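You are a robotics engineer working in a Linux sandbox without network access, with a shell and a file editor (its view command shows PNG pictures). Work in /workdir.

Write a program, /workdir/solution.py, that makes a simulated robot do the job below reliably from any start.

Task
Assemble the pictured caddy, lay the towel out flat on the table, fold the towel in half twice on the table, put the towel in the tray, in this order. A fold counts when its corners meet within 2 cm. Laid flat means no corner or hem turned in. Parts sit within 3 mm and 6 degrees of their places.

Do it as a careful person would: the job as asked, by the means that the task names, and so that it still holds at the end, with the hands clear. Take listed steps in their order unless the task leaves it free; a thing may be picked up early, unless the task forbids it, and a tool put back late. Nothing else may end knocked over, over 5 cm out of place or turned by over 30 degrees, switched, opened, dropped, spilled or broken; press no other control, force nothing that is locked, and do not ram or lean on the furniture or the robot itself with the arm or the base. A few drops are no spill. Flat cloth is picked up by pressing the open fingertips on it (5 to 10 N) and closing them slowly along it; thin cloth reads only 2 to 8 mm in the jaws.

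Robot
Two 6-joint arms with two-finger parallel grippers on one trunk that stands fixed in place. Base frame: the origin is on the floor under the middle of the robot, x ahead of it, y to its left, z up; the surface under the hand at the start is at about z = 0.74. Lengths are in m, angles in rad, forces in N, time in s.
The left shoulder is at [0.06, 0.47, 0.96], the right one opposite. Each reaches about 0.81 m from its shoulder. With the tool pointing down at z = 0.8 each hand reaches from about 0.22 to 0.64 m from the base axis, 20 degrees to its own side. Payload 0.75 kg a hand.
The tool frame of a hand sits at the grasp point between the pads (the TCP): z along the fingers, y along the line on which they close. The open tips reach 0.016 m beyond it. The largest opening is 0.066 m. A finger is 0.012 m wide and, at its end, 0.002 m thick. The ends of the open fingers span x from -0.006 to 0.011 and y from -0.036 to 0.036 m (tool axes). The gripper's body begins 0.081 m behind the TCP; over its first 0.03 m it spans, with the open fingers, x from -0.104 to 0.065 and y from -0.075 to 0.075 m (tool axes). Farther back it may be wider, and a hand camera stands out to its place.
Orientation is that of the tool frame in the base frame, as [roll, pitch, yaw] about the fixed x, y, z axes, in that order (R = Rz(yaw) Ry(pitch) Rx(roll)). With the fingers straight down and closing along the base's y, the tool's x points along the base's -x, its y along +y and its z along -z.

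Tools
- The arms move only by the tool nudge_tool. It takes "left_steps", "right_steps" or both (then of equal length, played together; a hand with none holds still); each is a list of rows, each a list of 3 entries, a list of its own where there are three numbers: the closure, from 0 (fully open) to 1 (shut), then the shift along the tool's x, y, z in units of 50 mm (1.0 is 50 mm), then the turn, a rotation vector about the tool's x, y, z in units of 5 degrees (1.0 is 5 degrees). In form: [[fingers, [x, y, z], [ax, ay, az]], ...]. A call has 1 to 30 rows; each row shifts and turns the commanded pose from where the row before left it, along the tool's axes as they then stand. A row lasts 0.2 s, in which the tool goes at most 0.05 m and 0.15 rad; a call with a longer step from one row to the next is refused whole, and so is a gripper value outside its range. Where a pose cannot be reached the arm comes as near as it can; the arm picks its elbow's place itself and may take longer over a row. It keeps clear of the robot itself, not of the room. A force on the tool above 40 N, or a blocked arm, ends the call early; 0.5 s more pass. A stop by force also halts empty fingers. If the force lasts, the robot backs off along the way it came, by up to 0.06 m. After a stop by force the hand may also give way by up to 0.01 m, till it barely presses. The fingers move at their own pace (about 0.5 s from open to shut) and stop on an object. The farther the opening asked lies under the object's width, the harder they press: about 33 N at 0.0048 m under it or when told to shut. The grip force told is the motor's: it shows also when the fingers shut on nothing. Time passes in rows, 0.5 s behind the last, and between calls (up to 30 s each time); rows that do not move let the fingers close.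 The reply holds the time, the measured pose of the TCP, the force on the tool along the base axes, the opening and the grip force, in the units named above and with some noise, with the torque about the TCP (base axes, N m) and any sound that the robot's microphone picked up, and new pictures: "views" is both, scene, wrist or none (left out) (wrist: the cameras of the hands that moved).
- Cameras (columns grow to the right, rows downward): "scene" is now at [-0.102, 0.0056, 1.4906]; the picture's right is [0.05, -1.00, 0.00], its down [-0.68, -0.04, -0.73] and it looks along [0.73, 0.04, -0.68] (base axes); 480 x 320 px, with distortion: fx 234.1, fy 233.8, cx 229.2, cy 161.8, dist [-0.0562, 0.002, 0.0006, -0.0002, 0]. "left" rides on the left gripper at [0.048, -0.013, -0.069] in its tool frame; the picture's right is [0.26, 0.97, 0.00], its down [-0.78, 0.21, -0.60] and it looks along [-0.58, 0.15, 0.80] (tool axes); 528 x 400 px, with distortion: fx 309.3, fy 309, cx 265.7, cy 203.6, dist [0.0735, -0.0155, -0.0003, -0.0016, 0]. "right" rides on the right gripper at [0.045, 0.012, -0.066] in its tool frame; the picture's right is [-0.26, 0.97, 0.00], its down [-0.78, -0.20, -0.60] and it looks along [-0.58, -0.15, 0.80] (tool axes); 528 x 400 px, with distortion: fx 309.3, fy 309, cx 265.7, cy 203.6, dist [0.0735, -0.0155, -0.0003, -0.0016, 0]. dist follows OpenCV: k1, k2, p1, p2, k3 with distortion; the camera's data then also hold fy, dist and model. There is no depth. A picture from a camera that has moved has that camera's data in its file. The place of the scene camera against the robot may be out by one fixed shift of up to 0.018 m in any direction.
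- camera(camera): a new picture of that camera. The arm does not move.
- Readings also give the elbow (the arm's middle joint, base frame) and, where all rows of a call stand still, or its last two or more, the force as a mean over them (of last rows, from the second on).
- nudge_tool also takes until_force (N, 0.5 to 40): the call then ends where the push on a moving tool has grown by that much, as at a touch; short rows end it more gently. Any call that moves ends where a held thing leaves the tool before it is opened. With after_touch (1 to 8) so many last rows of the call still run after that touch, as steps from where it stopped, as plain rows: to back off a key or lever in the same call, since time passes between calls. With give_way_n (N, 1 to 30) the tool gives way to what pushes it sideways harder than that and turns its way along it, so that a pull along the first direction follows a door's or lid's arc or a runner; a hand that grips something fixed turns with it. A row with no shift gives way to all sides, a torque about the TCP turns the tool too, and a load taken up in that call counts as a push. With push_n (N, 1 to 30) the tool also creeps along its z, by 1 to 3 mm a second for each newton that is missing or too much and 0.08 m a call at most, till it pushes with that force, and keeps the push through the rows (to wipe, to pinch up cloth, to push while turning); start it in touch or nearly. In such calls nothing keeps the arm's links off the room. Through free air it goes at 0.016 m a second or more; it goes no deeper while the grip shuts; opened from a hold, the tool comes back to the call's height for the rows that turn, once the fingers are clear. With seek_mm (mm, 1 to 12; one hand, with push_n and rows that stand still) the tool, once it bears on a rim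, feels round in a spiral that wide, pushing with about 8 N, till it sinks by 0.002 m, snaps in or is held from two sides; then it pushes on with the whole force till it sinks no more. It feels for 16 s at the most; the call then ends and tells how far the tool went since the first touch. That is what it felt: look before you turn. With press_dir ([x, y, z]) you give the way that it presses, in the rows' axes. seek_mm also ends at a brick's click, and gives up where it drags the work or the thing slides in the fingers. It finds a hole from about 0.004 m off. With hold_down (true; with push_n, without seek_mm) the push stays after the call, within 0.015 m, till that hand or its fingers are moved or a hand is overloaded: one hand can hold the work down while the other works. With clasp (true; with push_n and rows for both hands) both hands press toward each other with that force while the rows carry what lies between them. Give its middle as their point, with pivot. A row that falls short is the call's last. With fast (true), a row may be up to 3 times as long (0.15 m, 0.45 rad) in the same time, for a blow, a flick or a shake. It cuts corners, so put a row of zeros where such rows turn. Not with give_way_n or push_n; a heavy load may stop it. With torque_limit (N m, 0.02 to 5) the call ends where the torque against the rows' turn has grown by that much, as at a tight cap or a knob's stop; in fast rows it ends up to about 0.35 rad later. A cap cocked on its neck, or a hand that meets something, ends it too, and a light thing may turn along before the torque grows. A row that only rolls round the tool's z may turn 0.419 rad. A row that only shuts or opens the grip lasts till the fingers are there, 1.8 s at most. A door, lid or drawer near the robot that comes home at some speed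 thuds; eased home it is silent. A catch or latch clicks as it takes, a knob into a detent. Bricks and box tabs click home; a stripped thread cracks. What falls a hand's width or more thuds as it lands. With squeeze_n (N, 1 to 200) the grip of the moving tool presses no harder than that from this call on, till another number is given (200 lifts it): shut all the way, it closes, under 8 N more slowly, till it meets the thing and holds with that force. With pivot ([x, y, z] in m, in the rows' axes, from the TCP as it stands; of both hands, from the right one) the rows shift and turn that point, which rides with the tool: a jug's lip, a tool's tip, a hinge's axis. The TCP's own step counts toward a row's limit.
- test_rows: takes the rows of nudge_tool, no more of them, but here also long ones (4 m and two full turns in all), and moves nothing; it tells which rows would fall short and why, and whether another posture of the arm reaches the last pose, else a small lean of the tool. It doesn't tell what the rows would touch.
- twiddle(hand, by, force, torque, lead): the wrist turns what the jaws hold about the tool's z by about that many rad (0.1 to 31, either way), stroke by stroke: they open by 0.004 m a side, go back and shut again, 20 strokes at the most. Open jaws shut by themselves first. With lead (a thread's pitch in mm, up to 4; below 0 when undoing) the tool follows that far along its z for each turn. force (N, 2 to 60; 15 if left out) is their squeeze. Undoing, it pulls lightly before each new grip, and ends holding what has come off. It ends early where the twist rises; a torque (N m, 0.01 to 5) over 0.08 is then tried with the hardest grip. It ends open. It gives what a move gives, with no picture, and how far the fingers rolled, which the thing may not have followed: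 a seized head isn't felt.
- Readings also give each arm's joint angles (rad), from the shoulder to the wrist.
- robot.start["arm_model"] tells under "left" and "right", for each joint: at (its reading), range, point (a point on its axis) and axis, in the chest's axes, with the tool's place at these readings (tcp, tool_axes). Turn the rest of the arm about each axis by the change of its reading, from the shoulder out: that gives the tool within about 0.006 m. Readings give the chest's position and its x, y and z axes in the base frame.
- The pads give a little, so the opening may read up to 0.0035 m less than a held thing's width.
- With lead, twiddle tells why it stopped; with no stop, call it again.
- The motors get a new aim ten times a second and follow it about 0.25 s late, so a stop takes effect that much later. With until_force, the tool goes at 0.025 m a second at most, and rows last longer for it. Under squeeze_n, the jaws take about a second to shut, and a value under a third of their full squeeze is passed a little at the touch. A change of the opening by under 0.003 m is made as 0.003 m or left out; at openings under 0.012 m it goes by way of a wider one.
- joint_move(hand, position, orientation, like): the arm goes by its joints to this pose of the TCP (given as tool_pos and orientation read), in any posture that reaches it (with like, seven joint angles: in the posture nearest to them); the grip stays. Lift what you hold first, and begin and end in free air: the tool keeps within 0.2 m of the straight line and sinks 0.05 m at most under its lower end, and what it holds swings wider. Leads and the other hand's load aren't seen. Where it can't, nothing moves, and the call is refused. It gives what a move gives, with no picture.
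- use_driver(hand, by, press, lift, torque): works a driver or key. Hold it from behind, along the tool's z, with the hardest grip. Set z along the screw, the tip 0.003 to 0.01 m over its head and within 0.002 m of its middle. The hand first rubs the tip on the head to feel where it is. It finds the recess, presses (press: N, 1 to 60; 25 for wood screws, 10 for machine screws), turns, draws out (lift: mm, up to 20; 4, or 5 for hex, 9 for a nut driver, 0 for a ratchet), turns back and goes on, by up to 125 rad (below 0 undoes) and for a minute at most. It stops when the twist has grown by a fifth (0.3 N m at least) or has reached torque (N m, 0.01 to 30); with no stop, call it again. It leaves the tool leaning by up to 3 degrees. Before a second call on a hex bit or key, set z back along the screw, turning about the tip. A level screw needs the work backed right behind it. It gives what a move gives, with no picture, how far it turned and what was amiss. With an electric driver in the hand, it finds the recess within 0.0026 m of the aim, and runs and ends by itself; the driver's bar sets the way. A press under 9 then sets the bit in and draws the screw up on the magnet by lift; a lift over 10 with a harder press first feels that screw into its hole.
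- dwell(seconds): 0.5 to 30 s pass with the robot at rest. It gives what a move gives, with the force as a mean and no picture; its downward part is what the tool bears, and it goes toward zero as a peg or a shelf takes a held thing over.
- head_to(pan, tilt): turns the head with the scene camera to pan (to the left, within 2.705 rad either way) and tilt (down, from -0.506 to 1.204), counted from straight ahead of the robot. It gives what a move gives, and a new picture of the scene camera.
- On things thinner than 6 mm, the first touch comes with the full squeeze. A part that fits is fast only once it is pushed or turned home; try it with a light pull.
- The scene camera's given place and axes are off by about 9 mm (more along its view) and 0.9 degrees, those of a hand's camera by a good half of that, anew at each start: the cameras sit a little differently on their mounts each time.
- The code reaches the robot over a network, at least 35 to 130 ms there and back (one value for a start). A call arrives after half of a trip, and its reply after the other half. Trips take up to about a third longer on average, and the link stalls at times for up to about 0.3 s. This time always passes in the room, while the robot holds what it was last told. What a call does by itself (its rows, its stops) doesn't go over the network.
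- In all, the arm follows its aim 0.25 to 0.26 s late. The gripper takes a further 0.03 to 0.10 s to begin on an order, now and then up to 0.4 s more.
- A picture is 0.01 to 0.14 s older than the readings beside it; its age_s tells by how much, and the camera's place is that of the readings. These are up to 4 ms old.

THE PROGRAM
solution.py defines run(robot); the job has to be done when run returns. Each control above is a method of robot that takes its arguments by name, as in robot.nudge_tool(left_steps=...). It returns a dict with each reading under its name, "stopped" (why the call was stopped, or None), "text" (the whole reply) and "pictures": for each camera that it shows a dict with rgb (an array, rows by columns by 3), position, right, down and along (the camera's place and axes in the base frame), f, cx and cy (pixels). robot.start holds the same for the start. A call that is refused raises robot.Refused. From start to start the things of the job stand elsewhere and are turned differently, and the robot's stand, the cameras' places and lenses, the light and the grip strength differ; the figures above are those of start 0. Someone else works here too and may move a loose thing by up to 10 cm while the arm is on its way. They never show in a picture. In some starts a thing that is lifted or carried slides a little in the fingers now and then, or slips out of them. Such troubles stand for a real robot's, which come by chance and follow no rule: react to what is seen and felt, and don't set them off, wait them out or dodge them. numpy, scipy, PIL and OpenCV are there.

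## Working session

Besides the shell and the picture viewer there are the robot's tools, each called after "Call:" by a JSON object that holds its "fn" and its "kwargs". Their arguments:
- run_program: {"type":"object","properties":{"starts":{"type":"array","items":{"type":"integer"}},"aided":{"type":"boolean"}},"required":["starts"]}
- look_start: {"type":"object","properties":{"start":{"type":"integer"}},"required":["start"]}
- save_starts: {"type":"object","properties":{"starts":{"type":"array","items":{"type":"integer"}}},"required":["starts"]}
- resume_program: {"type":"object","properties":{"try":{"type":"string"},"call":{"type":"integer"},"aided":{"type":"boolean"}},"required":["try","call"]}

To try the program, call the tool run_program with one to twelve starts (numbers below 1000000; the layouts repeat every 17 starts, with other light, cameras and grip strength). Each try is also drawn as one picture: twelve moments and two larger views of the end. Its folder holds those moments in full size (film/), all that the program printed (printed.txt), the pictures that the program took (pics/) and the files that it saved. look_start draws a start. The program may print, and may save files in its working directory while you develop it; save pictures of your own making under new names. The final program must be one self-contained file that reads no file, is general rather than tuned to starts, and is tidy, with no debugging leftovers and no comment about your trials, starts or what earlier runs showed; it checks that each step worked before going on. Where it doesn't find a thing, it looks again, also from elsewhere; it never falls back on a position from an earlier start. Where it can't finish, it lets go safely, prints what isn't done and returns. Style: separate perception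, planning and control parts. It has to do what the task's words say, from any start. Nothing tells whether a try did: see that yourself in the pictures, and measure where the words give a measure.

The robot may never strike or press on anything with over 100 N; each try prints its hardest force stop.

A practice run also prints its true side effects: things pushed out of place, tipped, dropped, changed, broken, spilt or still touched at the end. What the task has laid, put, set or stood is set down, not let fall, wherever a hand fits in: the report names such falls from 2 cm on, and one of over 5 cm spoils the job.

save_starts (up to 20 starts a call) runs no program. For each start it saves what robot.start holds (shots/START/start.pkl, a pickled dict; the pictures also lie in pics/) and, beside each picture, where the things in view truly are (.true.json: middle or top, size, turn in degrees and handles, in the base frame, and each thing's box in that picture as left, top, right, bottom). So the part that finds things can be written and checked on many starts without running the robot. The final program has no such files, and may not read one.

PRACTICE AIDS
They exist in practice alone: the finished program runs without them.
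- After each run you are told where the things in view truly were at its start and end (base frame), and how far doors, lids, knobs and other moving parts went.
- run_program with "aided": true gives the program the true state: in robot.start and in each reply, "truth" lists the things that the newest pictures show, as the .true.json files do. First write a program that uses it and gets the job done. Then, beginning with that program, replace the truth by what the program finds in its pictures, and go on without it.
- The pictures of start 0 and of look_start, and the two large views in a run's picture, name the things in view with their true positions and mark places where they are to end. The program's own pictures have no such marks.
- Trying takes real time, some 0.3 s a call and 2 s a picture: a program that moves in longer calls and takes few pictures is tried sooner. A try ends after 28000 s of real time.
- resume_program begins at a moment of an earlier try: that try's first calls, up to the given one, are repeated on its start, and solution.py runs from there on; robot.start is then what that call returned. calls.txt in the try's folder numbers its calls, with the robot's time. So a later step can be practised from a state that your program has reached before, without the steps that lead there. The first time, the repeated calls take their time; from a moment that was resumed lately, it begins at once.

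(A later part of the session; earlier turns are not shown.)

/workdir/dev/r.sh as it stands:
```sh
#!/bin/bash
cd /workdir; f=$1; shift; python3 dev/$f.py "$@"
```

```bash
cd /workdir; cat dev/t102.py; python3 dev/t102.py 051 054; cat dev/tw.py; cat dev/exp/w10.py
```

```text
# each single-layer side pinch: corner height before, offset after the pinch, and what became of it after release
import re,glob,sys,ast
import numpy as np
for f in sorted(sum([glob.glob(f'/workdir/runs/{r}_start*/notes.txt') for r in sys.argv[1:]],[])):
    L=open(f).read().split('\n'); last=None; cur={}; tips=None
    for i,l in enumerate(L):
        m=re.match(r'survey # (\d+) t \d+ (\[\[.*\]\])',l)
        if m:
            c=np.array(ast.literal_eval(m[2]))
            if tips is not None and len(cur)==2:
                kind='fold' if any('far #' in x for x in L[i-8:i]) else 'fling'
                for s,(n,b,w,k,d,z0,lean,ins) in cur.items():
                    t=tips[min(len(tips)-1,'lr'.index(s))]; e=c[k]-t; o=c[{0:1,1:0,2:3,3:2}[k]]
                    if b[0] in(30,38): print(f.split('/')[3][:3],f.split('start')[1].split('/')[0].rjust(2),n.rjust(4),kind.ljust(5),s,b[0],'lean',lean.rjust(2),'c',k,'z0',str(z0).rjust(2),'in',str(ins).rjust(10),'w',w,'held',str(d).ljust(15),'out',int(e[0]*(1 if kind=='fold' else -1)),'z',c[k][2],('ERR %s'%(c[k]-o) if kind=='fold' else ''))
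            last=c; cur={}; tips=None
        m=re.match(r'  pinch # (\d+) (\w) (\[.*?\]) at (\[.*?\]) ax \S+ lean (\d+) w (\S+) c (\d) (\[.*?\])',l)
        if m and last is not None: k=int(m[7]); cur[m[2]]=(m[1],eval(m[3]),m[6],k,eval(m[8]),last[k][2],m[5],(np.array(eval(m[4]))-last[k][:2]).tolist())
        m=re.match(r'   tips (.*)',l)
        if m: tips=np.array(eval(m[1]))
051  0  158 fling l 30 lean 10 c 3 z0 13 in    [4, -4] w 0.0016 held [-3, 3, 17]     out 9 z 13 
051  0  159 fling r 30 lean  5 c 0 z0  7 in    [5, 15] w 0.0018 held [0, -12, -1]    out 8 z 5 
051  0  181 fold  l 30 lean 10 c 3 z0 13 in   [3, -13] w 0.0016 held [-1, 14, 19]    out 14 z 4 ERR [-10  -2   3]
051  0  182 fold  r 30 lean  5 c 0 z0  5 in    [6, 16] w 0.0014 held [0, -15, -1]    out 21 z 11 ERR [ 15   8 -10]
051  1   67 fling l 30 lean  7 c 3 z0 11 in    [3, -4] w 0.002 held [-3, 8, 10]     out 8 z 11 
051  1   68 fling r 30 lean 12 c 0 z0  1 in    [3, 14] w 0.0016 held [2, -8, -5]     out 8 z 5 
051  1  120 fling l 38 lean  3 c 2 z0  1 in   [1, -15] w 0.002 held [-1, 13, 5]     out 18 z 4 
051  1  111 fling r 30 lean  7 c 1 z0  1 in    [6, 14] w 0.0016 held [1, -5, 2]      out 9 z 8 
051  1  142 fling l 30 lean  7 c 2 z0  4 in  [11, -16] w 0.002 held [-1, 8, 20]     out 17 z 4 
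051  1  143 fling r 30 lean 10 c 1 z0  8 in    [7, 13] w 0.0016 held [0, -5, 14]     out 14 z 8 
051  1  178 fling l 30 lean 12 c 3 z0 14 in    [3, -8] w 0.0016 held [-1, 6, 20]     out 10 z 14 
051  1  179 fling r 30 lean  5 c 0 z0  1 in    [6, 15] w 0.002 held [2, -10, -2]    out 7 z 1 
051  1  198 fold  l 30 lean  7 c 3 z0 14 in   [4, -11] w 0.002 held [0, 11, 21]     out 17 z 3 ERR [-5 -1  2]
051  1  199 fold  r 30 lean 10 c 0 z0  1 in    [5, 13] w 0.002 held [2, -8, 1]      out 15 z 3 ERR [-2 12  2]
051  1  331 fling l 30 lean 12 c 3 z0 10 in   [6, -10] w 0.002 held [-1, 10, 12]    out 6 z 18 
051  1  332 fling r 30 lean  5 c 0 z0  1 in    [4, 15] w 0.0016 held [1, -7, 0]      out 7 z 3 
051  1  351 fling l 30 lean  7 c 3 z0 18 in    [4, -9] w 0.0016 held [-1, 8, 19]     out 9 z 12 
051  1  352 fling r 30 lean 12 c 0 z0  3 in    [7, 16] w 0.002 held [1, -8, 3]      out 34 z 1 
051  1  400 fling l 30 lean 12 c 2 z0  6 in   [7, -12] w 0.002 held [-2, 12, 3]     out 7 z 5 
051  1  401 fling r 30 lean  7 c 1 z0  1 in    [-8, 8] w 0.002 held [1, -5, -3]     out 18 z 1 
051  1  438 fling l 30 lean 10 c 3 z0 16 in   [2, -10] w 0.0016 held [-2, 8, 19]     out 12 z 13 
051  1  439 fling r 30 lean  5 c 0 z0  1 in    [5, 15] w 0.002 held [1, -12, 3]     out 31 z 1 
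051 10  200 fling l 38 lean  7 c 1 z0  1 in  [11, -12] w 0.0018 held [-1, -1, -1]    out 27 z 1 
051 10  201 fling r 38 lean  3 c 2 z0 11 in    [8, 11] w 0.0018 held [1, -6, 8]      out 29 z 13 
051 10  219 fold  l 38 lean  3 c 1 z0  1 in  [15, -10] w 0.0018 held [-2, 2, 1]      out 19 z 14 ERR [ -8 -18  13]
051 10  220 fold  r 38 lean  4 c 2 z0 13 in    [9, 10] w 0.0018 held [-1, -12, 17]   out 20 z 12 ERR [ 5 -8  2]
051 10  369 fling l 38 lean  3 c 3 z0 11 in    [4, -8] w 0.0014 held [-2, 7, 12]     out 11 z 8 
051 10  370 fling r 38 lean  3 c 0 z0  1 in   [10, 12] w 0.0018 held [-1, -16, 18]   out 28 z 5 
051 10  388 fling l 38 lean  3 c 3 z0  8 in  [15, -19] w 0.0018 held [1, 16, 21]     out 14 z 9 
051 10  389 fling r 38 lean  4 c 0 z0  5 in   [11, 15] w 0.0014 held [0, -9, 15]     out 30 z 4 
051 15  111 fling l 38 lean  4 c 1 z0  6 in  [11, -15] w 0.0022 held [-2, 2, 18]     out 34 z 17 
051 15  112 fling r 38 lean  3 c 2 z0  7 in    [9, 15] w 0.0014 held [0, -8, 15]     out 33 z 12 
051 15  132 fling l 38 lean  7 c 1 z0 17 in  [10, -12] w 0.0016 held [-1, 4, 19]     out 29 z 13 
051 15  133 fling r 38 lean  3 c 2 z0 12 in   [12, 13] w 0.002 held [-1, -10, 16]   out 13 z 7 
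051 15  300 fling l 38 lean  4 c 1 z0  1 in  [-2, -13] w 0.0018 held [-1, 5, -2]     out 28 z 1 
051 15  301 fling r 38 lean  3 c 2 z0  6 in    [9, 18] w 0.002 held [0, -9, 16]     out 12 z 10 
051 15  321 fling l 38 lean  7 c 1 z0  1 in  [11, -10] w 0.0018 held [0, 3, -3]      out 26 z 1 
051 15  322 fling r 38 lean  3 c 2 z0 10 in   [11, 14] w 0.0018 held [0, -14, 13]    out 34 z 10 
051 15  442 fling l 38 lean  4 c 1 z0  1 in   [7, -19] w 0.0018 held [-3, 7, 16]     out 33 z 1 
051 15  443 fling r 38 lean  3 c 2 z0 13 in   [10, 13] w 0.0016 held [-1, -7, 15]    out 13 z 9 
051 15  463 fling l 38 lean  7 c 1 z0  1 in  [14, -11] w 0.002 held [0, 4, -2]      out 30 z 1 
051 15  464 fling r 38 lean  3 c 2 z0  9 in    [9, 17] w 0.002 held [0, -10, 14]    out 8 z 12 
051 16  113 fling l 30 lean  5 c 2 z0  1 in   [9, -14] w 0.0018 held [-2, 11, -6]    out 7 z 1 
051 16  114 fling r 30 lean  5 c 1 z0  1 in   [-3, 15] w 0.0015 held [-2, -15, 18]   out 35 z 1 
051 16  131 fling l 30 lean  5 c 2 z0  1 in   [6, -19] w 0.002 held [0, 17, -2]     out 7 z 1 
051 16  132 fling r 30 lean  5 c 1 z0  1 in    [9, 15] w 0.002 held [-1, 2, 3]      out 22 z 1 
051 16  166 fling l 30 lean  5 c 3 z0 17 in   [9, -13] w 0.0015 held [-3, 15, 17]    out 12 z 13 
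051 16  167 fling r 30 lean  5 c 0 z0  1 in    [4, 20] w 0.0022 held [0, -15, 2]     out 34 z 1 
051 16  187 fling l 30 lean  5 c 3 z0 13 in   [6, -15] w 0.0017 held [-3, 9, 15]     out 9 z 13 
051 16  188 fling r 30 lean  5 c 0 z0  1 in    [9, 15] w 0.0022 held [-1, -6, 1]     out 28 z 1 
051 16  274 fling l 30 lean  5 c 3 z0 13 in   [5, -14] w 0.0017 held [-2, 12, 15]    out 13 z 12 
051 16  275 fling r 30 lean  5 c 0 z0  9 in    [8, 16] w 0.0018 held [-2, -8, 17]    out 34 z 3 
051 16  292 fold  l 30 lean  5 c 3 z0 12 in   [6, -16] w 0.0015 held [-1, 11, 15]    out 14 z 3 ERR [-16  -2  -2]
051 16  293 fold  r 30 lean  5 c 0 z0  3 in    [8, 12] w 0.0015 held [-1, -3, 13]    out 12 z 14 ERR [-1 -6  2]
051  2  259 fling l 38 lean  3 c 0 z0  3 in   [1, -43] w 0.0021 held [-5, 42, 15]    out 15 z 4 
051  2  260 fling r 38 lean  7 c 3 z0  1 in     [6, 5] w 0.0018 held [1, 4, 3]       out 26 z 1 
051  2  280 fold  l 38 lean 12 c 0 z0  4 in  [14, -16] w 0.0015 held [-2, 13, 16]    out 13 z 11 ERR [-14   4   5]
051  2  281 fold  r 38 lean  3 c 3 z0  1 in     [6, 3] w 0.0018 held [1, 0, 1]       out 19 z 13 ERR [-2 20 12]
051 22   94 fling l 38 lean  3 c 2 z0  1 in   [6, -20] w 0.0024 held [-3, 19, -1]    out 38 z 1 
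051 22   95 fling r 38 lean  3 c 1 z0  1 in   [-17, 7] w 0.0027 held [4, -4, -9]     out -1 z 1 
051 26   90 fling l 38 lean 15 c 2 z0  1 in  [15, -14] w 0.0022 held [-1, 3, 10]     out 16 z 4 
051 26   91 fling r 38 lean  7 c 1 z0 16 in   [15, 25] w 0.0019 held [-1, 2, 29]     out 50 z 13 
051 26  109 fling l 38 lean 15 c 2 z0  4 in  [13, -12] w 0.0019 held [-1, 5, 14]     out 22 z 2 
051 26  110 fling r 38 lean  3 c 1 z0 13 in   [15, 13] w 0.0019 held [-2, -2, 23]    out 36 z 17 
051 26  127 fold  l 38 lean 15 c 2 z0  2 in  [14, -14] w 0.0019 held [-1, 15, 16]    out 20 z 11 ERR [-5  4 10]
051 26  128 fold  r 38 lean  3 c 1 z0 17 in   [13, 12] w 0.0016 held [0, 0, 22]      out 37 z 11 ERR [ 0  1 10]
051  3  267 fling l 38 lean  3 c 1 z0 14 in   [9, -12] w 0.0018 held [-1, 7, 24]     out -6 z 38 
051  3  268 fling r 38 lean 20 c 2 z0  5 in    [8, 10] w 0.0059 held [-2, -9, 6]     out -55 z 23 
051  4   68 fling l 30 lean  7 c 3 z0  1 in    [10, 3] w 0.0023 held [-1, 0, 13]     out 28 z 1 
051  4   69 fling r 30 lean 12 c 0 z0 10 in    [8, 14] w 0.0016 held [-2, -6, 17]    out 21 z 6 
051  4  122 fling l 30 lean 15 c 3 z0  3 in    [10, 3] w 0.0023 held [-1, -6, 12]    out 32 z 1 
051  4  123 fling r 30 lean 12 c 0 z0  1 in   [-1, 21] w 0.0023 held [2, -18, 2]     out 39 z 3 
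051  6   60 fling l 38 lean 12 c 2 z0  1 in  [12, -17] w 0.0021 held [-1, 13, 6]     out 13 z 1 
051  6   61 fling r 38 lean  3 c 1 z0  1 in   [10, 14] w 0.0024 held [-1, 1, 0]      out 35 z 1 
051  6   82 fling l 38 lean  9 c 2 z0  1 in  [13, -20] w 0.0024 held [-1, 18, 16]    out 29 z 8 
051  6   83 fling r 38 lean  3 c 1 z0  1 in    [14, 6] w 0.0021 held [-2, 1, 1]      out 31 z 1 
051  6  104 fold  l 38 lean  9 c 2 z0  8 in  [14, -20] w 0.0027 held [-2, 23, 12]    out 23 z 16 ERR [-3  5 15]
051  6  105 fold  r 38 lean  3 c 1 z0  1 in    [11, 5] w 0.0018 held [-1, 3, 3]      out 23 z 13 ERR [ 5 32 12]
051  6  283 fling l 38 lean  9 c 0 z0  1 in  [12, -13] w 0.0024 held [-2, 3, 7]      out 27 z 12 
051  6  284 fling r 38 lean  3 c 3 z0  1 in    [-4, 2] w 0.0024 held [-2, 1, 0]      out 27 z 1 
051  6  318 fling l 38 lean  7 c 1 z0 16 in    [15, 8] w 0.0021 held [-1, -17, 22]   out 22 z 20 
051  6  319 fling r 38 lean  3 c 2 z0  2 in   [12, 17] w 0.0021 held [-2, -10, 2]    out 4 z 1 
051  6  339 fling l 38 lean  9 c 1 z0 20 in   [10, 13] w 0.0018 held [2, -23, 24]    out 25 z 23 
051  6  340 fling r 38 lean  3 c 2 z0  1 in   [11, 15] w 0.0018 held [0, -13, 16]    out 14 z 1 
051  6  376 fling l 38 lean  9 c 0 z0  3 in  [11, -15] w 0.0015 held [-1, 8, 11]     out 7 z 3 
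051  6  377 fling r 38 lean  3 c 3 z0  1 in    [-4, 2] w 0.0024 held [-1, 7, 0]      out 31 z 1 
051  6  395 fold  l 38 lean  9 c 0 z0  3 in  [10, -14] w 0.0024 held [-1, 5, 8]      out 17 z 12 ERR [-12   4  11]
051  6  396 fold  r 38 lean  3 c 3 z0  1 in     [7, 2] w 0.0021 held [-1, 16, 9]     out 28 z 13 ERR [-17  13  12]
051  8  140 fling l 30 lean 15 c 2 z0  1 in   [7, -11] w 0.002 held [-2, 3, -13]    out 23 z 1 
051  8  141 fling r 30 lean  5 c 1 z0  1 in     [7, 7] w 0.0017 held [-1, -3, 2]     out 17 z 1 
051  8  161 fold  l 30 lean 12 c 2 z0  1 in  [18, -12] w 0.002 held [-2, 16, 5]     out 16 z 17 ERR [ 3 -1 16]
051  8  162 fold  r 30 lean  5 c 1 z0  1 in     [0, 5] w 0.002 held [-1, -2, 1]     out 14 z 11 ERR [ 3 29  9]
054  0  200 fling l 38 lean  3 c 1 z0  1 in   [0, -26] w 0.0021 held [-2, 10, 20]    out 16 z 3 
054  0  190 fling r 38 lean  3 c 2 z0  4 in   [11, 26] w 0.0019 held [-9, -17, -8]   out 10 z 13 
054 10   60 fling l 38 lean  3 c 3 z0  6 in  [17, -31] w 0.0018 held [-3, 11, 27]    out 24 z 13 
054 10   61 fling r 38 lean 20 c 0 z0  1 in    [4, 34] w 0.0018 held [2, -17, 17]    out 58 z 8 
054 10   84 fling l 38 lean  3 c 3 z0 13 in  [16, -31] w 0.0018 held [1, 12, 31]     out 15 z 13 
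054 10   85 fling r 38 lean 12 c 0 z0  8 in   [24, 33] w 0.0024 held [-8, -13, 14]   out 40 z 25 
054 10  109 fold  l 30 lean  5 c 3 z0 13 in   [9, -30] w 0.0018 held [2, 19, 21]     out 16 z 1 ERR [ 5 -8  0]
054 10  110 fold  r 30 lean 10 c 0 z0 25 in   [15, 24] w 0.0024 held [-6, -10, 13]   out 46 z 21 ERR [ 7 31 16]
054 16   69 fling l 38 lean  3 c 2 z0  1 in   [7, -27] w 0.0021 held [1, 21, 7]      out 34 z 4 
054 16   70 fling r 38 lean  3 c 1 z0  1 in   [13, 28] w 0.002 held [-7, -18, 16]   out 37 z 1 
054 16  129 fling l 38 lean  3 c 2 z0  1 in   [8, -29] w 0.002 held [2, 24, 16]     out 17 z 1 
054 16  130 fling r 38 lean  7 c 1 z0  1 in   [14, 24] w 0.0017 held [-8, -16, 11]   out 29 z 1 
054 26  183 fling l 38 lean  9 c 0 z0  1 in   [7, -28] w 0.0027 held [-25, 21, 2]    out 13 z 6 
054 26  184 fling r 38 lean  7 c 3 z0  5 in    [8, 26] w 0.0016 held [-3, -21, 10]   out 37 z 6 
054 26  211 fold  l 30 lean 12 c 0 z0  6 in   [8, -26] w 0.0016 held [0, 28, 13]     out 12 z 5 ERR [-4  0  4]
054 26  212 fold  r 30 lean  7 c 3 z0  6 in    [8, 27] w 0.0019 held [-5, -18, 17]   out 16 z 7 ERR [4 7 6]
054  3   50 fling l 38 lean  3 c 2 z0  1 in  [13, -28] w 0.0021 held [-13, 24, 1]    out 14 z 1 
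054  3   51 fling r 38 lean 40 c 1 z0  1 in    [5, 42] w 0.0021 held [-1, -33, 16]   out 43 z 1 
054  3   80 fold  l 30 lean 15 c 2 z0  1 in   [9, -30] w 0.0021 held [-12, 22, -5]   out 6 z 16 ERR [-7 -2 15]
054  3   81 fold  r 30 lean 15 c 1 z0  1 in    [9, 24] w 0.0018 held [1, -16, -5]    out 2 z 13 ERR [-21  14  12]
054  6   60 fling l 38 lean  3 c 2 z0  1 in   [6, -33] w 0.0018 held [11, 20, -12]   out 13 z 1 
054  6   61 fling r 38 lean  3 c 1 z0  1 in   [12, 36] w 0.0021 held [-7, -25, 13]   out 46 z 1 
054  6   80 fling l 38 lean  3 c 2 z0  1 in  [11, -36] w 0.0021 held [2, 30, 19]     out 40 z 1 
054  6   81 fling r 38 lean  3 c 1 z0  1 in   [10, 42] w 0.0018 held [3, -26, 28]    out 37 z 1 
054  8   60 fling l 38 lean  3 c 3 z0  9 in  [13, -17] w 0.002 held [-6, 12, 19]    out 22 z 14 
054  8   61 fling r 38 lean 15 c 0 z0  1 in   [-1, 22] w 0.0027 held [5, -15, 13]    out 22 z 16 
054  8   81 fling l 38 lean  3 c 3 z0 14 in  [13, -20] w 0.002 held [-1, 14, 22]    out 13 z 13 
054  8   82 fling r 38 lean  9 c 0 z0 16 in   [15, 24] w 0.0027 held [1, -25, 12]    out 39 z 17 
054  8  119 fold  l 30 lean  5 c 3 z0 13 in   [7, -19] w 0.001 held [0, 17, 19]     out 8 z 36 ERR [-29 -14  35]
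054  8  120 fold  r 30 lean  5 c 0 z0 19 in    [4, 24] w 0.002 held [-4, -14, 21]   out -4 z 37 ERR [-30  17  36]
def truec(): return apply(W.toMine,W.rig.robot.truth['towel']['own_corners']) if 'towel' in W.rig.robot.truth else np.zeros((4,3))
def _pinched(r,rig,poses,bite):
    rig.look(); c=truec()
    for a,T in poses.items():
        a.look(); d=c-a.tips; k=np.linalg.norm(d,axis=1).argmin()
        note('  pinch #',rig.robot.n,a.side[0],mm(bite[:2]),'at',mm(fingertips(T)[:2]),'ax',round(np.degrees(bearing(T[:3,1]))),'lean',round(np.degrees(np.arccos(min(1,-T[2,2])))),'w',a.width,'c',k,mm(d[k]),[mm(x) for j,x in enumerate(d) if j!=k and length(x)<.06])
after(globals(),'pinch',_pinched)
after(Sheet,'__init__',lambda r,s,o:o.area>.03 and s.flaw<.035 and note('  sheet',mm(s.sides),'yaw',round(np.degrees(s.yaw)),'flaw',mm(s.flaw),'blunt',mm([t.bluntness for t in s.tips]),'ang',[round(np.degrees(t.angle)) for t in s.tips],'area',round(o.area/TOWEL_LENGTH/TOWEL_WIDTH,2)))
after(Hem,'__init__',lambda r,s,o,y:s.length>.3 and note('  hem',mm(s.length),'wav',mm(s.waviness),[round(np.degrees(t.angle)) for t in s.tips],s.neat,'area',round(o.area/TOWEL_LENGTH/TOWEL_WIDTH,2)))
after(globals(),'uppermost_peak',lambda r,*a:note('  left peak on top #',W.rig.robot.n,r))
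after(TowelHands,'survey',lambda r,s:corners(W,'survey',False))
after(Spreading,'trail',lambda r,s,*a:(corners(W,'trail',False),r and note('  tail',mm(s.lane.local(r[0].place)),'dist',mm(length(r[0].place-s.left.tips[:2])),'angle',round(np.degrees(r[0].angle)))))
after(Spreading,'lay_diagonal',lambda r,s,m:corners(W,'diagonal',False))
after(Spreading,'upper_peak',lambda r,s,o:note('  peak',mm(r.place),round(np.degrees(r.angle))))
after(Spreading,'free_corner',lambda r,s,o:note('  free',mm(r[0].place),round(np.degrees(r[0].angle)),round(r[0].roughness*1000,1)))
def report(f): note('RETRY #',W.rig.robot.n,f,'<-',' '.join(x.name for x in traceback.extract_tb(f.__traceback__) if x.name!='new'))
after(Spreading,'fling_flat',lambda r,s,x:note('MOVE fling',mm(x)))
after(Spreading,'turn_hem_in',lambda r,s,x:note('MOVE turn',mm(x)))
_so=smooth_out
def smooth_out(rig,arms,out):
    corners(W,'  before wipe'); note('   tips',[mm(a.tips-[0,0,TABLE]) for a in arms]); _so(rig,arms,out)
def spread(tag):
    c=truec(); D=np.linalg.norm(c[:,None]-c[None],axis=2); note(tag,'#',W.rig.robot.n,'t',round(W.rig.reading['t']),pairs(),W.rig.robot.truth.get('towel',{}).get('lies_open'))
after(TowelHands,'slide_corner',lambda r,s,a,c:note('MOVE slide',a.side,mm(s.lane.local(c))))
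after(Spreading,'fetch',lambda r,s,o:note('MOVE fetch'))
after(Spreading,'hang',lambda r,s:note('  hang',mm([r,s.span]),s.left.read('ft_force').round().tolist()))
after(globals(),'far_corners',lambda r,o,g,y:note('  far #',W.rig.robot.n,mm(r),'guess',mm(g),'true',mm(truec()[:,:2])))
after(globals(),'left_out',lambda r,v,t:note('  left_out #',W.rig.robot.n,r))
after(Folding,'turn_strip',lambda r,s,sh:r and (spread('DONE turn_strip'),note('  strip',mm([s.lane.local(c) for c in r.corners]))))
after(Folding,'turn_round',lambda r,s,*a:note('MOVE drag',round(np.degrees(a[3]))))
after(Workplace,'follow_tray',lambda r,s,v:(s.tray is not getattr(s,'old',s.tray) and note('TRAY MOVED',s.tray.place,s.old.place),setattr(s,'old',s.tray)))
after(Folding,'advance',lambda r,s,sh,step,size:spread('DONE '+step.__name__))
def pairs():
    c=truec(); return {f'{i}{j}':mm([length(c[i,:2]-c[j,:2]),length(c[i]-c[j])]) for i in range(4) for j in range(i) if length(c[i]-c[j])<.12}
after(Folding,'slide_tray',lambda r,s,g:note('  tray at',mm(s.place.tray.place),round(s.place.tray.yaw,2),'goal',mm(g)))
def closeups(s,arm,places,tag):
    try:
        for p in places: s.look_down(arm,[p]); note('  closeup #',W.rig.robot.n,tag)
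    except Failure as e: note('no closeup',e)
    W.rest(arm)
def inward(sh,idx,by=.03): return [sh.corners[i]+by*1.4*unit(sh.corners.mean(0)-sh.corners[i]) for i in idx]
def _advance(s,sheet,step,size):
    for _ in range(3):
        try: step(sheet)
        except Failure as failure: report(failure); s.let_go()
        before,sheet=sheet,Sheet(s.survey()); spread('DONE '+step.__name__)
        if sheet.measures(*size,.045):
            if step.__name__!='turn_packet': closeups(s,s.left,inward(sheet,(3,2)) if step.__name__=='fold_sheet' else inward(sheet,(2,))+[sheet.corners.mean(0)],step.__name__)
            return sheet
        if not sheet.measures(*before.sides[:2]): break
    raise Failure('the towel does not lie as it should')
Folding.advance=_advance
def _tray(r,s,sh):
    W.rest(*s.arms); corners(W,'tray'); spread('TRAY'); note('  local',mm(apply(inverse(W.tray.pose()),truec())))
    closeups(s,s.right,[W.tray.place,truec().mean(0)],'tray')
after(Folding,'put_in_tray',_tray)
FL=[0]
after(Spreading,'fling_flat',lambda *a:FL.__setitem__(0,FL[0]+1))
_flat=Sheet.flat
Sheet.flat=property(lambda s:(note('  strict',_flat.fget(s)),_flat.fget(s) or FL[0]>=2 and s.measures(TOWEL_LENGTH,TOWEL_WIDTH,.026) or FL[0]>=4 and s.measures(TOWEL_LENGTH,TOWEL_WIDTH,.04))[1])
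def _laid(r,s,**k):
    spread('FLAT'); FL[0]=1; closeups(s,s.left,inward(Sheet(r),(0,3,2,1),.02),'flat')
after(Spreading,'lay_flat',_laid)
@guarded
def run(robot):
    global BITES,SMALL_BITE,WIDE_BITE
    rig,w=setup(robot); note('began',time.strftime('%H:%M:%S'))
    LIMIT[1]=2400; inset=.036 if w.number in (1,2,6,10,15,22) else .027
    SMALL_BITE,WIDE_BITE=[b._replace(insets=(inset,inset)) for b in (SMALL_BITE,WIDE_BITE)]; BITES=(WIDE_BITE,WIDE_BITE,SMALL_BITE,PLEAT)
    note('variant',BITES[0])
    for _ in range(5):
        try: put_towel_away(w); spread('END')
        except Failure as e: report(e)
```

```bash
cd /workdir; cat dev/wrap.py; cat dev/t83.py; cat dev/n.sh
```

```text
import pickle, time, traceback, os
np.set_printoptions(precision=4,suppress=True,linewidth=200)
def note(*a):
    with open('notes.txt','a') as f: print(*a,file=f)
LIMIT=[1e9,1e9]; T0=time.time()
class Log:
    def __init__(s,robot):
        s.r=robot; s.Refused=robot.Refused; s.start=robot.start; s.n=0; s.truth={}; s.f=open('log.pkl','wb'); s.put('start',{},robot.start)
    def put(s,n,k,r):
        pickle.dump((n,k,r),s.f); s.f.flush()
        for t in r.get('truth',[]): s.truth[t['name']]=t
    def __getattr__(s,n):
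        def f(**k):
            t=time.time(); r=getattr(s.r,n)(**k); r['wall']=time.time()-t; s.n+=1; s.put(n,k,r)
            if r.get('t',0)>LIMIT[0] or time.time()-T0>LIMIT[1]: raise RuntimeError('time limit')
            if r.get('stopped'): note('  stop #',s.n,r['stopped'][:70])
            return r
        return f
def guarded(fn):
    def run(robot):
        cv2.setNumThreads(1); t=time.time()
        try: fn(Log(robot))
        except Exception as e: note(traceback.format_exc()); print('EXC',repr(e)[:100])
        note('wall',round(time.time()-t),'cpu',round(time.process_time()))
    return run
def unknowns_of(rig): return rig.left.model.unknowns+rig.right.model.unknowns+[rig.camera.mount]
def save_state(w,key):
    rig=w.rig; pickle.dump(([u.value for u in unknowns_of(rig)],[b.pose() for b in (w.tray,w.near_edge,w.left_edge)],w.toMine,rig.camera.seat,rig.camera.wood),open(key,'wb'))
def load_state(w,key):
    rig=w.rig; vals,poses,w.toMine,rig.camera.seat,rig.camera.wood=pickle.load(open(key,'rb'))
    for u,v in zip(unknowns_of(rig),vals): u.value[:]=v
    w.tray,w.near_edge,w.left_edge=[Body(s,p) for s,p in zip((TRAY,TABLE_EDGE,TABLE_EDGE),poses)]
def setup(robot,fresh=False):
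    global W
    num=os.getcwd().split('start')[-1]; key='/workdir/dev/cache/h%s.pkl'%num; k0='/workdir/dev/cache/start_%s.pkl'%num; now=robot.start
    if now['t']>0: robot.start=pickle.load(open(k0,'rb'))
    else: pickle.dump(now,open(k0,'wb'))
    rig=Rig(robot); W=w=Workplace(rig); rig.reading.update(now); w.number=int(num)
    for a in (rig.left,rig.right): a.opening=0. if a.read('gripper_force')>3 or a.width<.001 else min(a.width+.0003,OPENING)
    if os.path.exists(key) and not fresh:
        if now['t']==0: rig.aim_head(); w.rest(rig.left,rig.right)
        load_state(w,key); w.leaflet=Body(LEAFLET,pickle.load(open(key+'l','rb'))) if os.path.exists(key+'l') else spot_leaflet(rig.look())
    else:
        w.calibrate(); note('cal',[round(b.support,2) for b in (w.tray,w.near_edge,w.left_edge)])
        R=rot_z(w.near_edge.yaw-np.pi); w.toMine=np.eye(4); t=robot.truth.get('tray') or robot.truth.get('towel tray')
        if t: w.toMine=pose(R,w.tray.place-R@point(t.get('centre') or t['top'],TABLE))
        save_state(w,key); pickle.dump(w.leaflet.pose(),open(key+'l','wb'))
    return rig,w
def corners(w,tag='',look=True):
    if 'towel' not in w.rig.robot.truth: return note(tag,'#',w.rig.robot.n)
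    if look: w.rig.look()
    t=w.rig.robot.truth['towel']; c=apply(w.toMine,t['own_corners'])
    note(tag,'#',w.rig.robot.n,'t',round(w.rig.reading['t']),((c-[0,0,TABLE])*1000).round().astype(int).tolist(),'open',t.get('lies_open'),'top',t['top_z'])
    return c
def after(owner,name,fn):
    old=owner[name] if isinstance(owner,dict) else getattr(owner,name)
    def new(*a,**k):
        r=old(*a,**k); fn(r,*a,**k); return r
    if isinstance(owner,dict): owner[name]=new
    else: setattr(owner,name,new)
mm=lambda x:np.round(np.array(x)*1000).astype(int).tolist()
# t83.py RUNS: after each fling: how far each own corner lies inside the corner of the outline; with the number of tip (T) and hem (h) pinches that it had
from d import *
import re,glob
for run in [d.split('/')[-1] for r in sys.argv[1].split(',') for d in sorted(glob.glob(f'/workdir/runs/{r}' if '_' in r else f'/workdir/runs/{r}_*'))]:
    lines=open(f'/workdir/runs/{run}/notes.txt').read().split('\n'); ns=[]; H=['']*4; kind='T'
    for j,line in enumerate(lines):
        if re.match(r'  (free|tail|peak)',line): kind='T'
        if line.startswith('  hem'): kind='h'
        if line.startswith('diagonal'): kind='T'
        if (m:=re.search(r'pinch #.* w ([\d.]+) c (\d) \[(.*?)\]',line)) and float(m[1])>.001 and length(eval(m[3]))<45: H[int(m[2])]+=kind
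        if re.search('MOVE fling',line) and (m:=next((m for l in lines[j:] if (m:=re.match(r'survey # (\d+)',l))),None)): ns.append((int(m[1]),list(H)))
    if not ns: continue
    rig,V,T=load(run); w=rig.w; lane=Lane(w.near_edge,w.left_edge,w.tray)
    for n,H in ns[:3]:
        v=max([v for v in V['scene'] if v.call<=n],key=lambda v:v.call); c=apply(w.toMine,v.truth['towel']['own_corners'])
        try: o=Outline([v],lane.chart,w); s=Sheet(o)
        except Failure: continue
        out=[]
        for i in range(4):
            k=np.linalg.norm(s.corners-c[i,:2],axis=1).argmin(); a=unit(s.corners[k-1]-s.corners[k])+unit(s.corners[(k+1)%4]-s.corners[k])
            out.append(f"{i}{'NNFF'[k]}{'lrrl'[k]} {H[i]:6s}{(c[i,:2]-s.corners[k])@unit(a)*1000:4.0f} z{(c[i,2]-.74)*1000:<3.0f}")
        print(f'{run[:3]}:{run[9:]:2s} {n:3d}',' | '.join(out))
#!/bin/bash
# n.sh RUN [grep pattern]: compact notes
for d in /workdir/runs/$1*; do echo "== $(basename $d)"; grep -v -E '^(Traceback|  File|    |$)' $d/notes.txt | grep -E "${2:-.}" | sed -e 's/0\././g; s/, /,/g; s/corners//; s/  */ /g' | cut -c1-${3:-170}; done
```

```bash
cd /workdir; ls dev/exp; diff dev/exp/w8.py dev/exp/w9.py | head -60; sed -n '/def tip_pinch/,/def side_pinch/p' /tmp/src_051/54_towel.py; grep -n "def inside" -A8 /tmp/src_051/24_cloth.py; grep -n "Bite(" /tmp/src_051/42_cloth.py; grep -h variant runs/051_*/notes.txt
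```

```text
c1.py
c2.py
cal0.py
cal1.py
e1.py
e2.py
p1.py
p2.py
p3.py
t1.py
t2.py
t3.py
t4.py
t5.py
t6.py
w1.py
w10.py
w2.py
w3.py
w4.py
w5.py
w5a.py
w6.py
w7.py
w8.py
w9.py
x1.py
x2.py
x3.py
1,2c1,2
< def over(F,arm,target,off):
<     with contextlib.suppress(Failure): F.rig.grip([arm],OPENING,1); peek(arm,point(target,TABLE),np.array(off))
---
> def over(arm,target,off):
>     with contextlib.suppress(Failure): W.rig.grip([arm],OPENING,1); peek(arm,point(target,TABLE),np.array(off))
3a4,14
> def _closeups(r,s,sh,step,size):
>     if step.__name__.startswith('fold'):
>         for c in r.corners[2:]: over(s.left,c+.25*(r.corners.mean(0)-c)*(step.__name__=='fold_strip')+.1*(r.corners.mean(0)-c),[-.04,0,.22]); note('  closeup #',W.rig.robot.n,step.__name__)
>         W.rest(s.left)
> after(Folding,'advance',_closeups)
> def _tray(r,s,sh):
>     W.rest(*s.arms); corners(W,'tray'); spread('TRAY'); note('  local',mm(apply(inverse(W.tray.pose()),truec())))
>     over(s.right,W.tray.place,[-.06,-.03,.32]); over(s.right,W.tray.place+[0,.04,0],[0,-.1,.24]); W.rest(*s.arms)
> after(Folding,'put_in_tray',_tray)
> after(Spreading,'lay_flat',lambda r,s,**k:spread('FLAT'))
> CADDY_STARTS=(5,7,9,11,12,13,14,17,19,20,21,27)
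6,18c17,24
<     global SWING_IN,FIRST_BITE
<     LIMIT[1]=2700
<     rig,w=setup(robot); S=Spreading(w); F=Folding(w); L,R=F.arms; home=w.tray.place
<     SWING_IN=w.number in (12,14,16,18,22,25,27); FIRST_BITE=PLEAT if w.number in (12,13,16,20,22,27) else ONE_EDGE; note('variant',SWING_IN,FIRST_BITE)
<     for attempt in range(3):
<         o=S.lay_flat(attempt>0); spread('FLAT')
<         try:
<             sheet=F.fold_twice(o)
<             over(F,L,sheet.corners.mean(0),[-.03,0,.26]); w.rest(L,R)
<             F.slide_tray(F.handy_place())
<             F.put_in_tray(sheet); w.rest(L,R); corners(w,'tray'); spread('TRAY'); note('  local',mm(apply(inverse(w.tray.pose()),truec())))
<             over(F,R,w.tray.place,[-.06,-.03,.32]); over(F,R,w.tray.place,[0,-.2,.2]); w.rest(L,R); F.slide_tray(home); corners(w,'end'); return
<         except Failure as f: report(f); F.let_go(); spread('LOST'); F.slide_tray(home)
---
>     global BITES
>     rig,w=setup(robot); note('began',time.strftime('%H:%M:%S'))
>     if w.number in CADDY_STARTS:
>         LIMIT[:]=700,1000; Assembly(w).assemble(); rig.look(); note('END',*[p.name+' '+seat_truth(p) for p in PARTS]); return
>     LIMIT[1]=3200
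>     if w.number%4 in (2,3): BITES=(WIDE_BITE,SMALL_BITE,WIDE_BITE,PLEAT)
>     note('variant',BITES[0])
>     put_towel_away(w); spread('END')
    def tip_pinch(self, arm, tip, outline, bite=SMALL_BITE):
        return self.edge_pinch(arm, outline, tip.inside(0.024), tip.inward, 1.5, bite)

    def take_tip(self, arm, tip, outline):
        """Pinches up a tip of the towel."""
        for bite in BITES:
            outline, = self.look_closely({arm: self.tip_pinch(arm, tip, outline)})
            tip = outline.tip_toward(tip.inward + np.pi, tip.place, 0.05)
            pinch(self.rig, {arm: self.tip_pinch(arm, tip, outline, bite)}, bite)
            if arm.holds:
                return
        raise Failure("a tip of the towel could not be pinched up")

    def side_pinch(self, arm, outline, corners, bite):
54:    def inside(self, depth):
55-        return self.place + depth * heading(self.inward)[:2]
56-
57-
58-class Outline:
59-    """The towel's outline on a chart of the table, as far as the views show it."""
60-
61-    STEP = 0.001  # distance between the points of the contour
62-
12:SMALL_BITE = Bite(0.03, -0.006, 0.08, 0.0, 0.001)
13:WIDE_BITE = Bite(0.038, -0.006, 0.06, 0.0, 0.001)
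14:PLEAT = Bite(0.04, 0.012, 0.0, 0.0, 0.001)
15:TWO_EDGES = Bite(0.032, -0.006, 0.1, 0.024, 0.001)
16:FOUR_EDGES = Bite(0.04, -0.006, 0.16, 0.028, 0.0035)
variant Bite(opening=0.03, outer=-0.006, tilt=0.08, sweep=0.0, thinnest=0.001)
variant Bite(opening=0.03, outer=-0.006, tilt=0.08, sweep=0.0, thinnest=0.001)
variant Bite(opening=0.038, outer=-0.006, tilt=0.06, sweep=0.0, thinnest=0.001)
variant Bite(opening=0.038, outer=-0.006, tilt=0.06, sweep=0.0, thinnest=0.001)
variant Bite(opening=0.03, outer=-0.006, tilt=0.08, sweep=0.0, thinnest=0.001)
variant Bite(opening=0.038, outer=-0.006, tilt=0.06, sweep=0.0, thinnest=0.001)
variant Bite(opening=0.038, outer=-0.006, tilt=0.06, sweep=0.0, thinnest=0.001)
variant Bite(opening=0.038, outer=-0.006, tilt=0.06, sweep=0.0, thinnest=0.001)
variant Bite(opening=0.038, outer=-0.006, tilt=0.06, sweep=0.0, thinnest=0.001)
variant Bite(opening=0.03, outer=-0.006, tilt=0.08, sweep=0.0, thinnest=0.001)
variant Bite(opening=0.038, outer=-0.006, tilt=0.06, sweep=0.0, thinnest=0.001)
variant Bite(opening=0.03, outer=-0.006, tilt=0.08, sweep=0.0, thinnest=0.001)
```

```bash
cd /workdir; dev/r.sh t83 048,050,051,054 2>&1 | cut -c1-130
```

```text
048:18 284 0Nl Thhh    -4 z10  | 1Fl Thhh    13 z1   | 2Fr hTh      3 z1   | 3Nr Thhh    -1 z1  
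048:19 107 0Fr h       -0 z2   | 1Nr Th      -4 z1   | 2Nl Th       5 z4   | 3Fl Th      13 z1  
048:20 104 0Fr T        0 z1   | 1Nr Th       3 z17  | 2Nl h       -3 z1   | 3Fl T        4 z1  
048:20 122 0Fr T       -1 z1   | 1Nr Thh     -1 z13  | 2Nl hh       2 z2   | 3Fl T        6 z1  
048:20 156 0Nr Th       5 z8   | 1Fr Thhh     0 z1   | 2Fl hhh     11 z1   | 3Nl Th      12 z13 
048:21 174 0Fr T       -0 z1   | 1Nr Thhh     1 z6   | 2Nl h       -3 z1   | 3Fl T       11 z1  
048:21 193 0Fr T        1 z1   | 1Nr Thhhh   -0 z5   | 2Nl hh      -1 z1   | 3Fl T       10 z1  
048:23  96 0Fr T       -0 z1   | 1Nr Th      -2 z4   | 2Nl h        5 z1   | 3Fl T       15 z1  
048:24  92 0Fr T       11 z13  | 1Nr Th       1 z1   | 2Nl h        3 z1   | 3Fl T       33 z10 
048:26 106 0Nr h      -11 z1   | 1Fr T       -2 z3   | 2Fl T        0 z1   | 3Nl Th      11 z12 
048:27 147 0Fr T       35 z1   | 1Nr Th      -0 z4   | 2Nl h       -6 z8   | 3Fl T       11 z1  
050:13 140 0Fr h        6 z11  | 1Nr Th       1 z2   | 2Nl Th       6 z5   | 3Fl Th      31 z1  
050:13 166 0Fr h        7 z12  | 1Nr Thh     14 z1   | 2Nl Thh      6 z3   | 3Fl Th      29 z1  
050:15 276 0Nr TTTh    -5 z1   | 1Fr h       31 z17  | 2Fl Th      18 z6   | 3Nl h       -5 z11 
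050:16 292 0Nr Thh     -0 z4   | 1Fr TTh     22 z23  | 2Fl TTh      1 z3   | 3Nl TThh     2 z10 
050:16 311 0Nr Thhh    -0 z2   | 1Fr TTh     26 z23  | 2Fl TTh      4 z3   | 3Nl TThhh    1 z1  
050:17 127 0Fr T        2 z1   | 1Nr Th      -2 z1   | 2Nl h        4 z1   | 3Fl TT       8 z5  
050:17 183 0Fr Th       4 z1   | 1Nr Thhh    17 z1   | 2Nl hhh     23 z3   | 3Fl TTh     15 z13 
050:17 218 0Fr Th       2 z1   | 1Nr Thhhh   26 z1   | 2Nl hhhh    24 z1   | 3Fl TTh     16 z13 
050:20 149 0Nr hh      -8 z1   | 1Fr Th      20 z23  | 2Fl Th      -1 z1   | 3Nl Thh      5 z7  
050:20 168 0Nr hhh     -9 z1   | 1Fr Th      22 z22  | 2Fl Th      -3 z1   | 3Nl Thhh     6 z7  
050:22 128 0Nr Th       1 z1   | 1Fr Th       6 z16  | 2Fl h        0 z5   | 3Nl Th       0 z1  
050:22 238 0Nr ThhTh   20 z1   | 1Fr Thh      4 z19  | 2Fl hh      -2 z5   | 3Nl Thhh     8 z15 
050:22 256 0Nr ThhThh  15 z1   | 1Fr Thh      8 z20  | 2Fl hh      -3 z4   | 3Nl Thhhh    1 z9  
050:27 273 0Nl TTh     -1 z1   | 1Fl T       15 z19  | 2Fr         -1 z1   | 3Nr h       12 z1  
051:0  169 0Nr hh      -6 z5   | 1Fr TT      13 z25  | 2Fl TT       1 z1   | 3Nl ThTh     2 z13 
051:1   79 0Nr h        1 z5   | 1Fr T       -2 z1   | 2Fl T       32 z1   | 3Nl Th       5 z11 
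051:1  132 0Fr hh      24 z1   | 1Nr Th       1 z8   | 2Nl Th      -3 z4   | 3Fl Thh      2 z1  
051:1  154 0Fr hh      -1 z1   | 1Nr Thh     -3 z8   | 2Nl Thh     -2 z4   | 3Fl Thh     25 z6  
051:10 212 0Fl ThhT     2 z1   | 1Nl ThTh     7 z1   | 2Nr ThTh     1 z13  | 3Fr hhT     19 z11 
051:10 382 0Nr ThhTh    1 z5   | 1Fr ThThhT  17 z11  | 2Fl ThThhhT  11 z1   | 3Nl hhTTh    7 z8  
051:10 400 0Nr ThhThh   5 z4   | 1Fr ThThhT  15 z12  | 2Fl ThThhhT   8 z2   | 3Nl hhTThh   6 z9  
051:15 123 0Fl Th      15 z1   | 1Nl hh     -13 z17  | 2Nr Thh    -11 z12  | 3Fr Th      40 z19 
051:15 144 0Fl Th      14 z1   | 1Nl hhh    -14 z13  | 2Nr Thhh   -14 z7   | 3Fr Th      42 z18 
051:15 312 0Fl ThTTh   12 z1   | 1Nl hhhhTThh -10 z1   | 2Nr ThhhhThh -10 z10  | 3Fr ThTh    46 z13 
051:16 125 0Fr h        6 z9   | 1Nr Th      -0 z1   | 2Nl Th      -1 z1   | 3Fl Th      32 z1  
051:16 143 0Fr h        6 z11  | 1Nr Thh     13 z1   | 2Nl Thh     -1 z1   | 3Fl Th      16 z1  
051:16 178 0Nr hh     -15 z1   | 1Fr Thhh    11 z10  | 2Fl Thhh    -0 z1   | 3Nl Thh      8 z13 
051:2  270 0Nl hh       2 z4   | 1Fl ThT      4 z5   | 2Fr ThT     -1 z1   | 3Nr ThhTh   13 z1  
051:22 105 0Fr Th       3 z13  | 1Nr Thh     -1 z1   | 2Nl hh      -9 z1   | 3Fl Th       5 z1  
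051:26 103 0Fr h       -2 z1   | 1Nr Th      -6 z13  | 2Nl Th       1 z4   | 3Fl Th      10 z1  
051:26 121 0Fr h        1 z1   | 1Nr Thh     -2 z17  | 2Nl Thh      1 z2   | 3Fl Th       8 z1  
051:4   80 0Nr h       -3 z6   | 1Fr T       14 z19  | 2Fl T        0 z2   | 3Nl Th       6 z1  
051:4  134 0Nr hhh     -6 z3   | 1Fr Th      12 z18  | 2Fl Th      -0 z1   | 3Nl Thhh    15 z1  
051:6   72 0Fr T        0 z1   | 1Nr Th       2 z1   | 2Nl h       -3 z1   | 3Fl T        9 z1  
051:6   94 0Fr T       -0 z1   | 1Nr Thh      5 z1   | 2Nl hh      -4 z8   | 3Fl T        7 z1  
051:6  294 0Nl TTThh    2 z12  | 1Fl ThhhTT  29 z1   | 2Fr hhhTT    1 z1   | 3Nr Thh     -1 z1  
051:8  152 0Fr hh       4 z2   | 1Nr Thh     11 z1   | 2Nl ThTh    -7 z1   | 3Fl Thh     12 z1  
054:0  212 0Fl TTh     -3 z1   | 1Nl h        0 z3   | 2Nr TTh     15 z13  | 3Fr Th      13 z19 
054:10  74 0Nr h       -8 z8   | 1Fr          6 z16  | 2Fl T       -2 z2   | 3Nl h        5 z13 
054:10  98 0Nr hh      -0 z25  | 1Fr          4 z15  | 2Fl T       -2 z2   | 3Nl hh       7 z13 
054:16  82 0Fr T        2 z1   | 1Nr Th      -1 z1   | 2Nl h        5 z4   | 3Fl T       13 z1  
054:16 142 0Fr Th      -1 z3   | 1Nr Thhh     1 z1   | 2Nl hhh      4 z1   | 3Fl Th      36 z1  
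054:26 197 0Nl TTh      0 z6   | 1Fl TTT      7 z1   | 2Fr TTT     -4 z8   | 3Nr TTh     -5 z6  
054:3   64 0Fr         -0 z1   | 1Nr h       -3 z1   | 2Nl h       -1 z1   | 3Fl         -2 z1  
054:6   74 0Fr TT      -1 z1   | 1Nr h       -2 z1   | 2Nl h        1 z1   | 3Fl          3 z1  
054:6   94 0Fr TT      -3 z1   | 1Nr hh      -5 z1   | 2Nl hh      -1 z1   | 3Fl          4 z1  
054:8   74 0Nr h       -4 z16  | 1Fr T       31 z1   | 2Fl T       -0 z2   | 3Nl Th       3 z14 
054:8   95 0Nr hh      -1 z17  | 1Fr T       -1 z1   | 2Fl T       -1 z1   | 3Nl Thh      6 z13 
```

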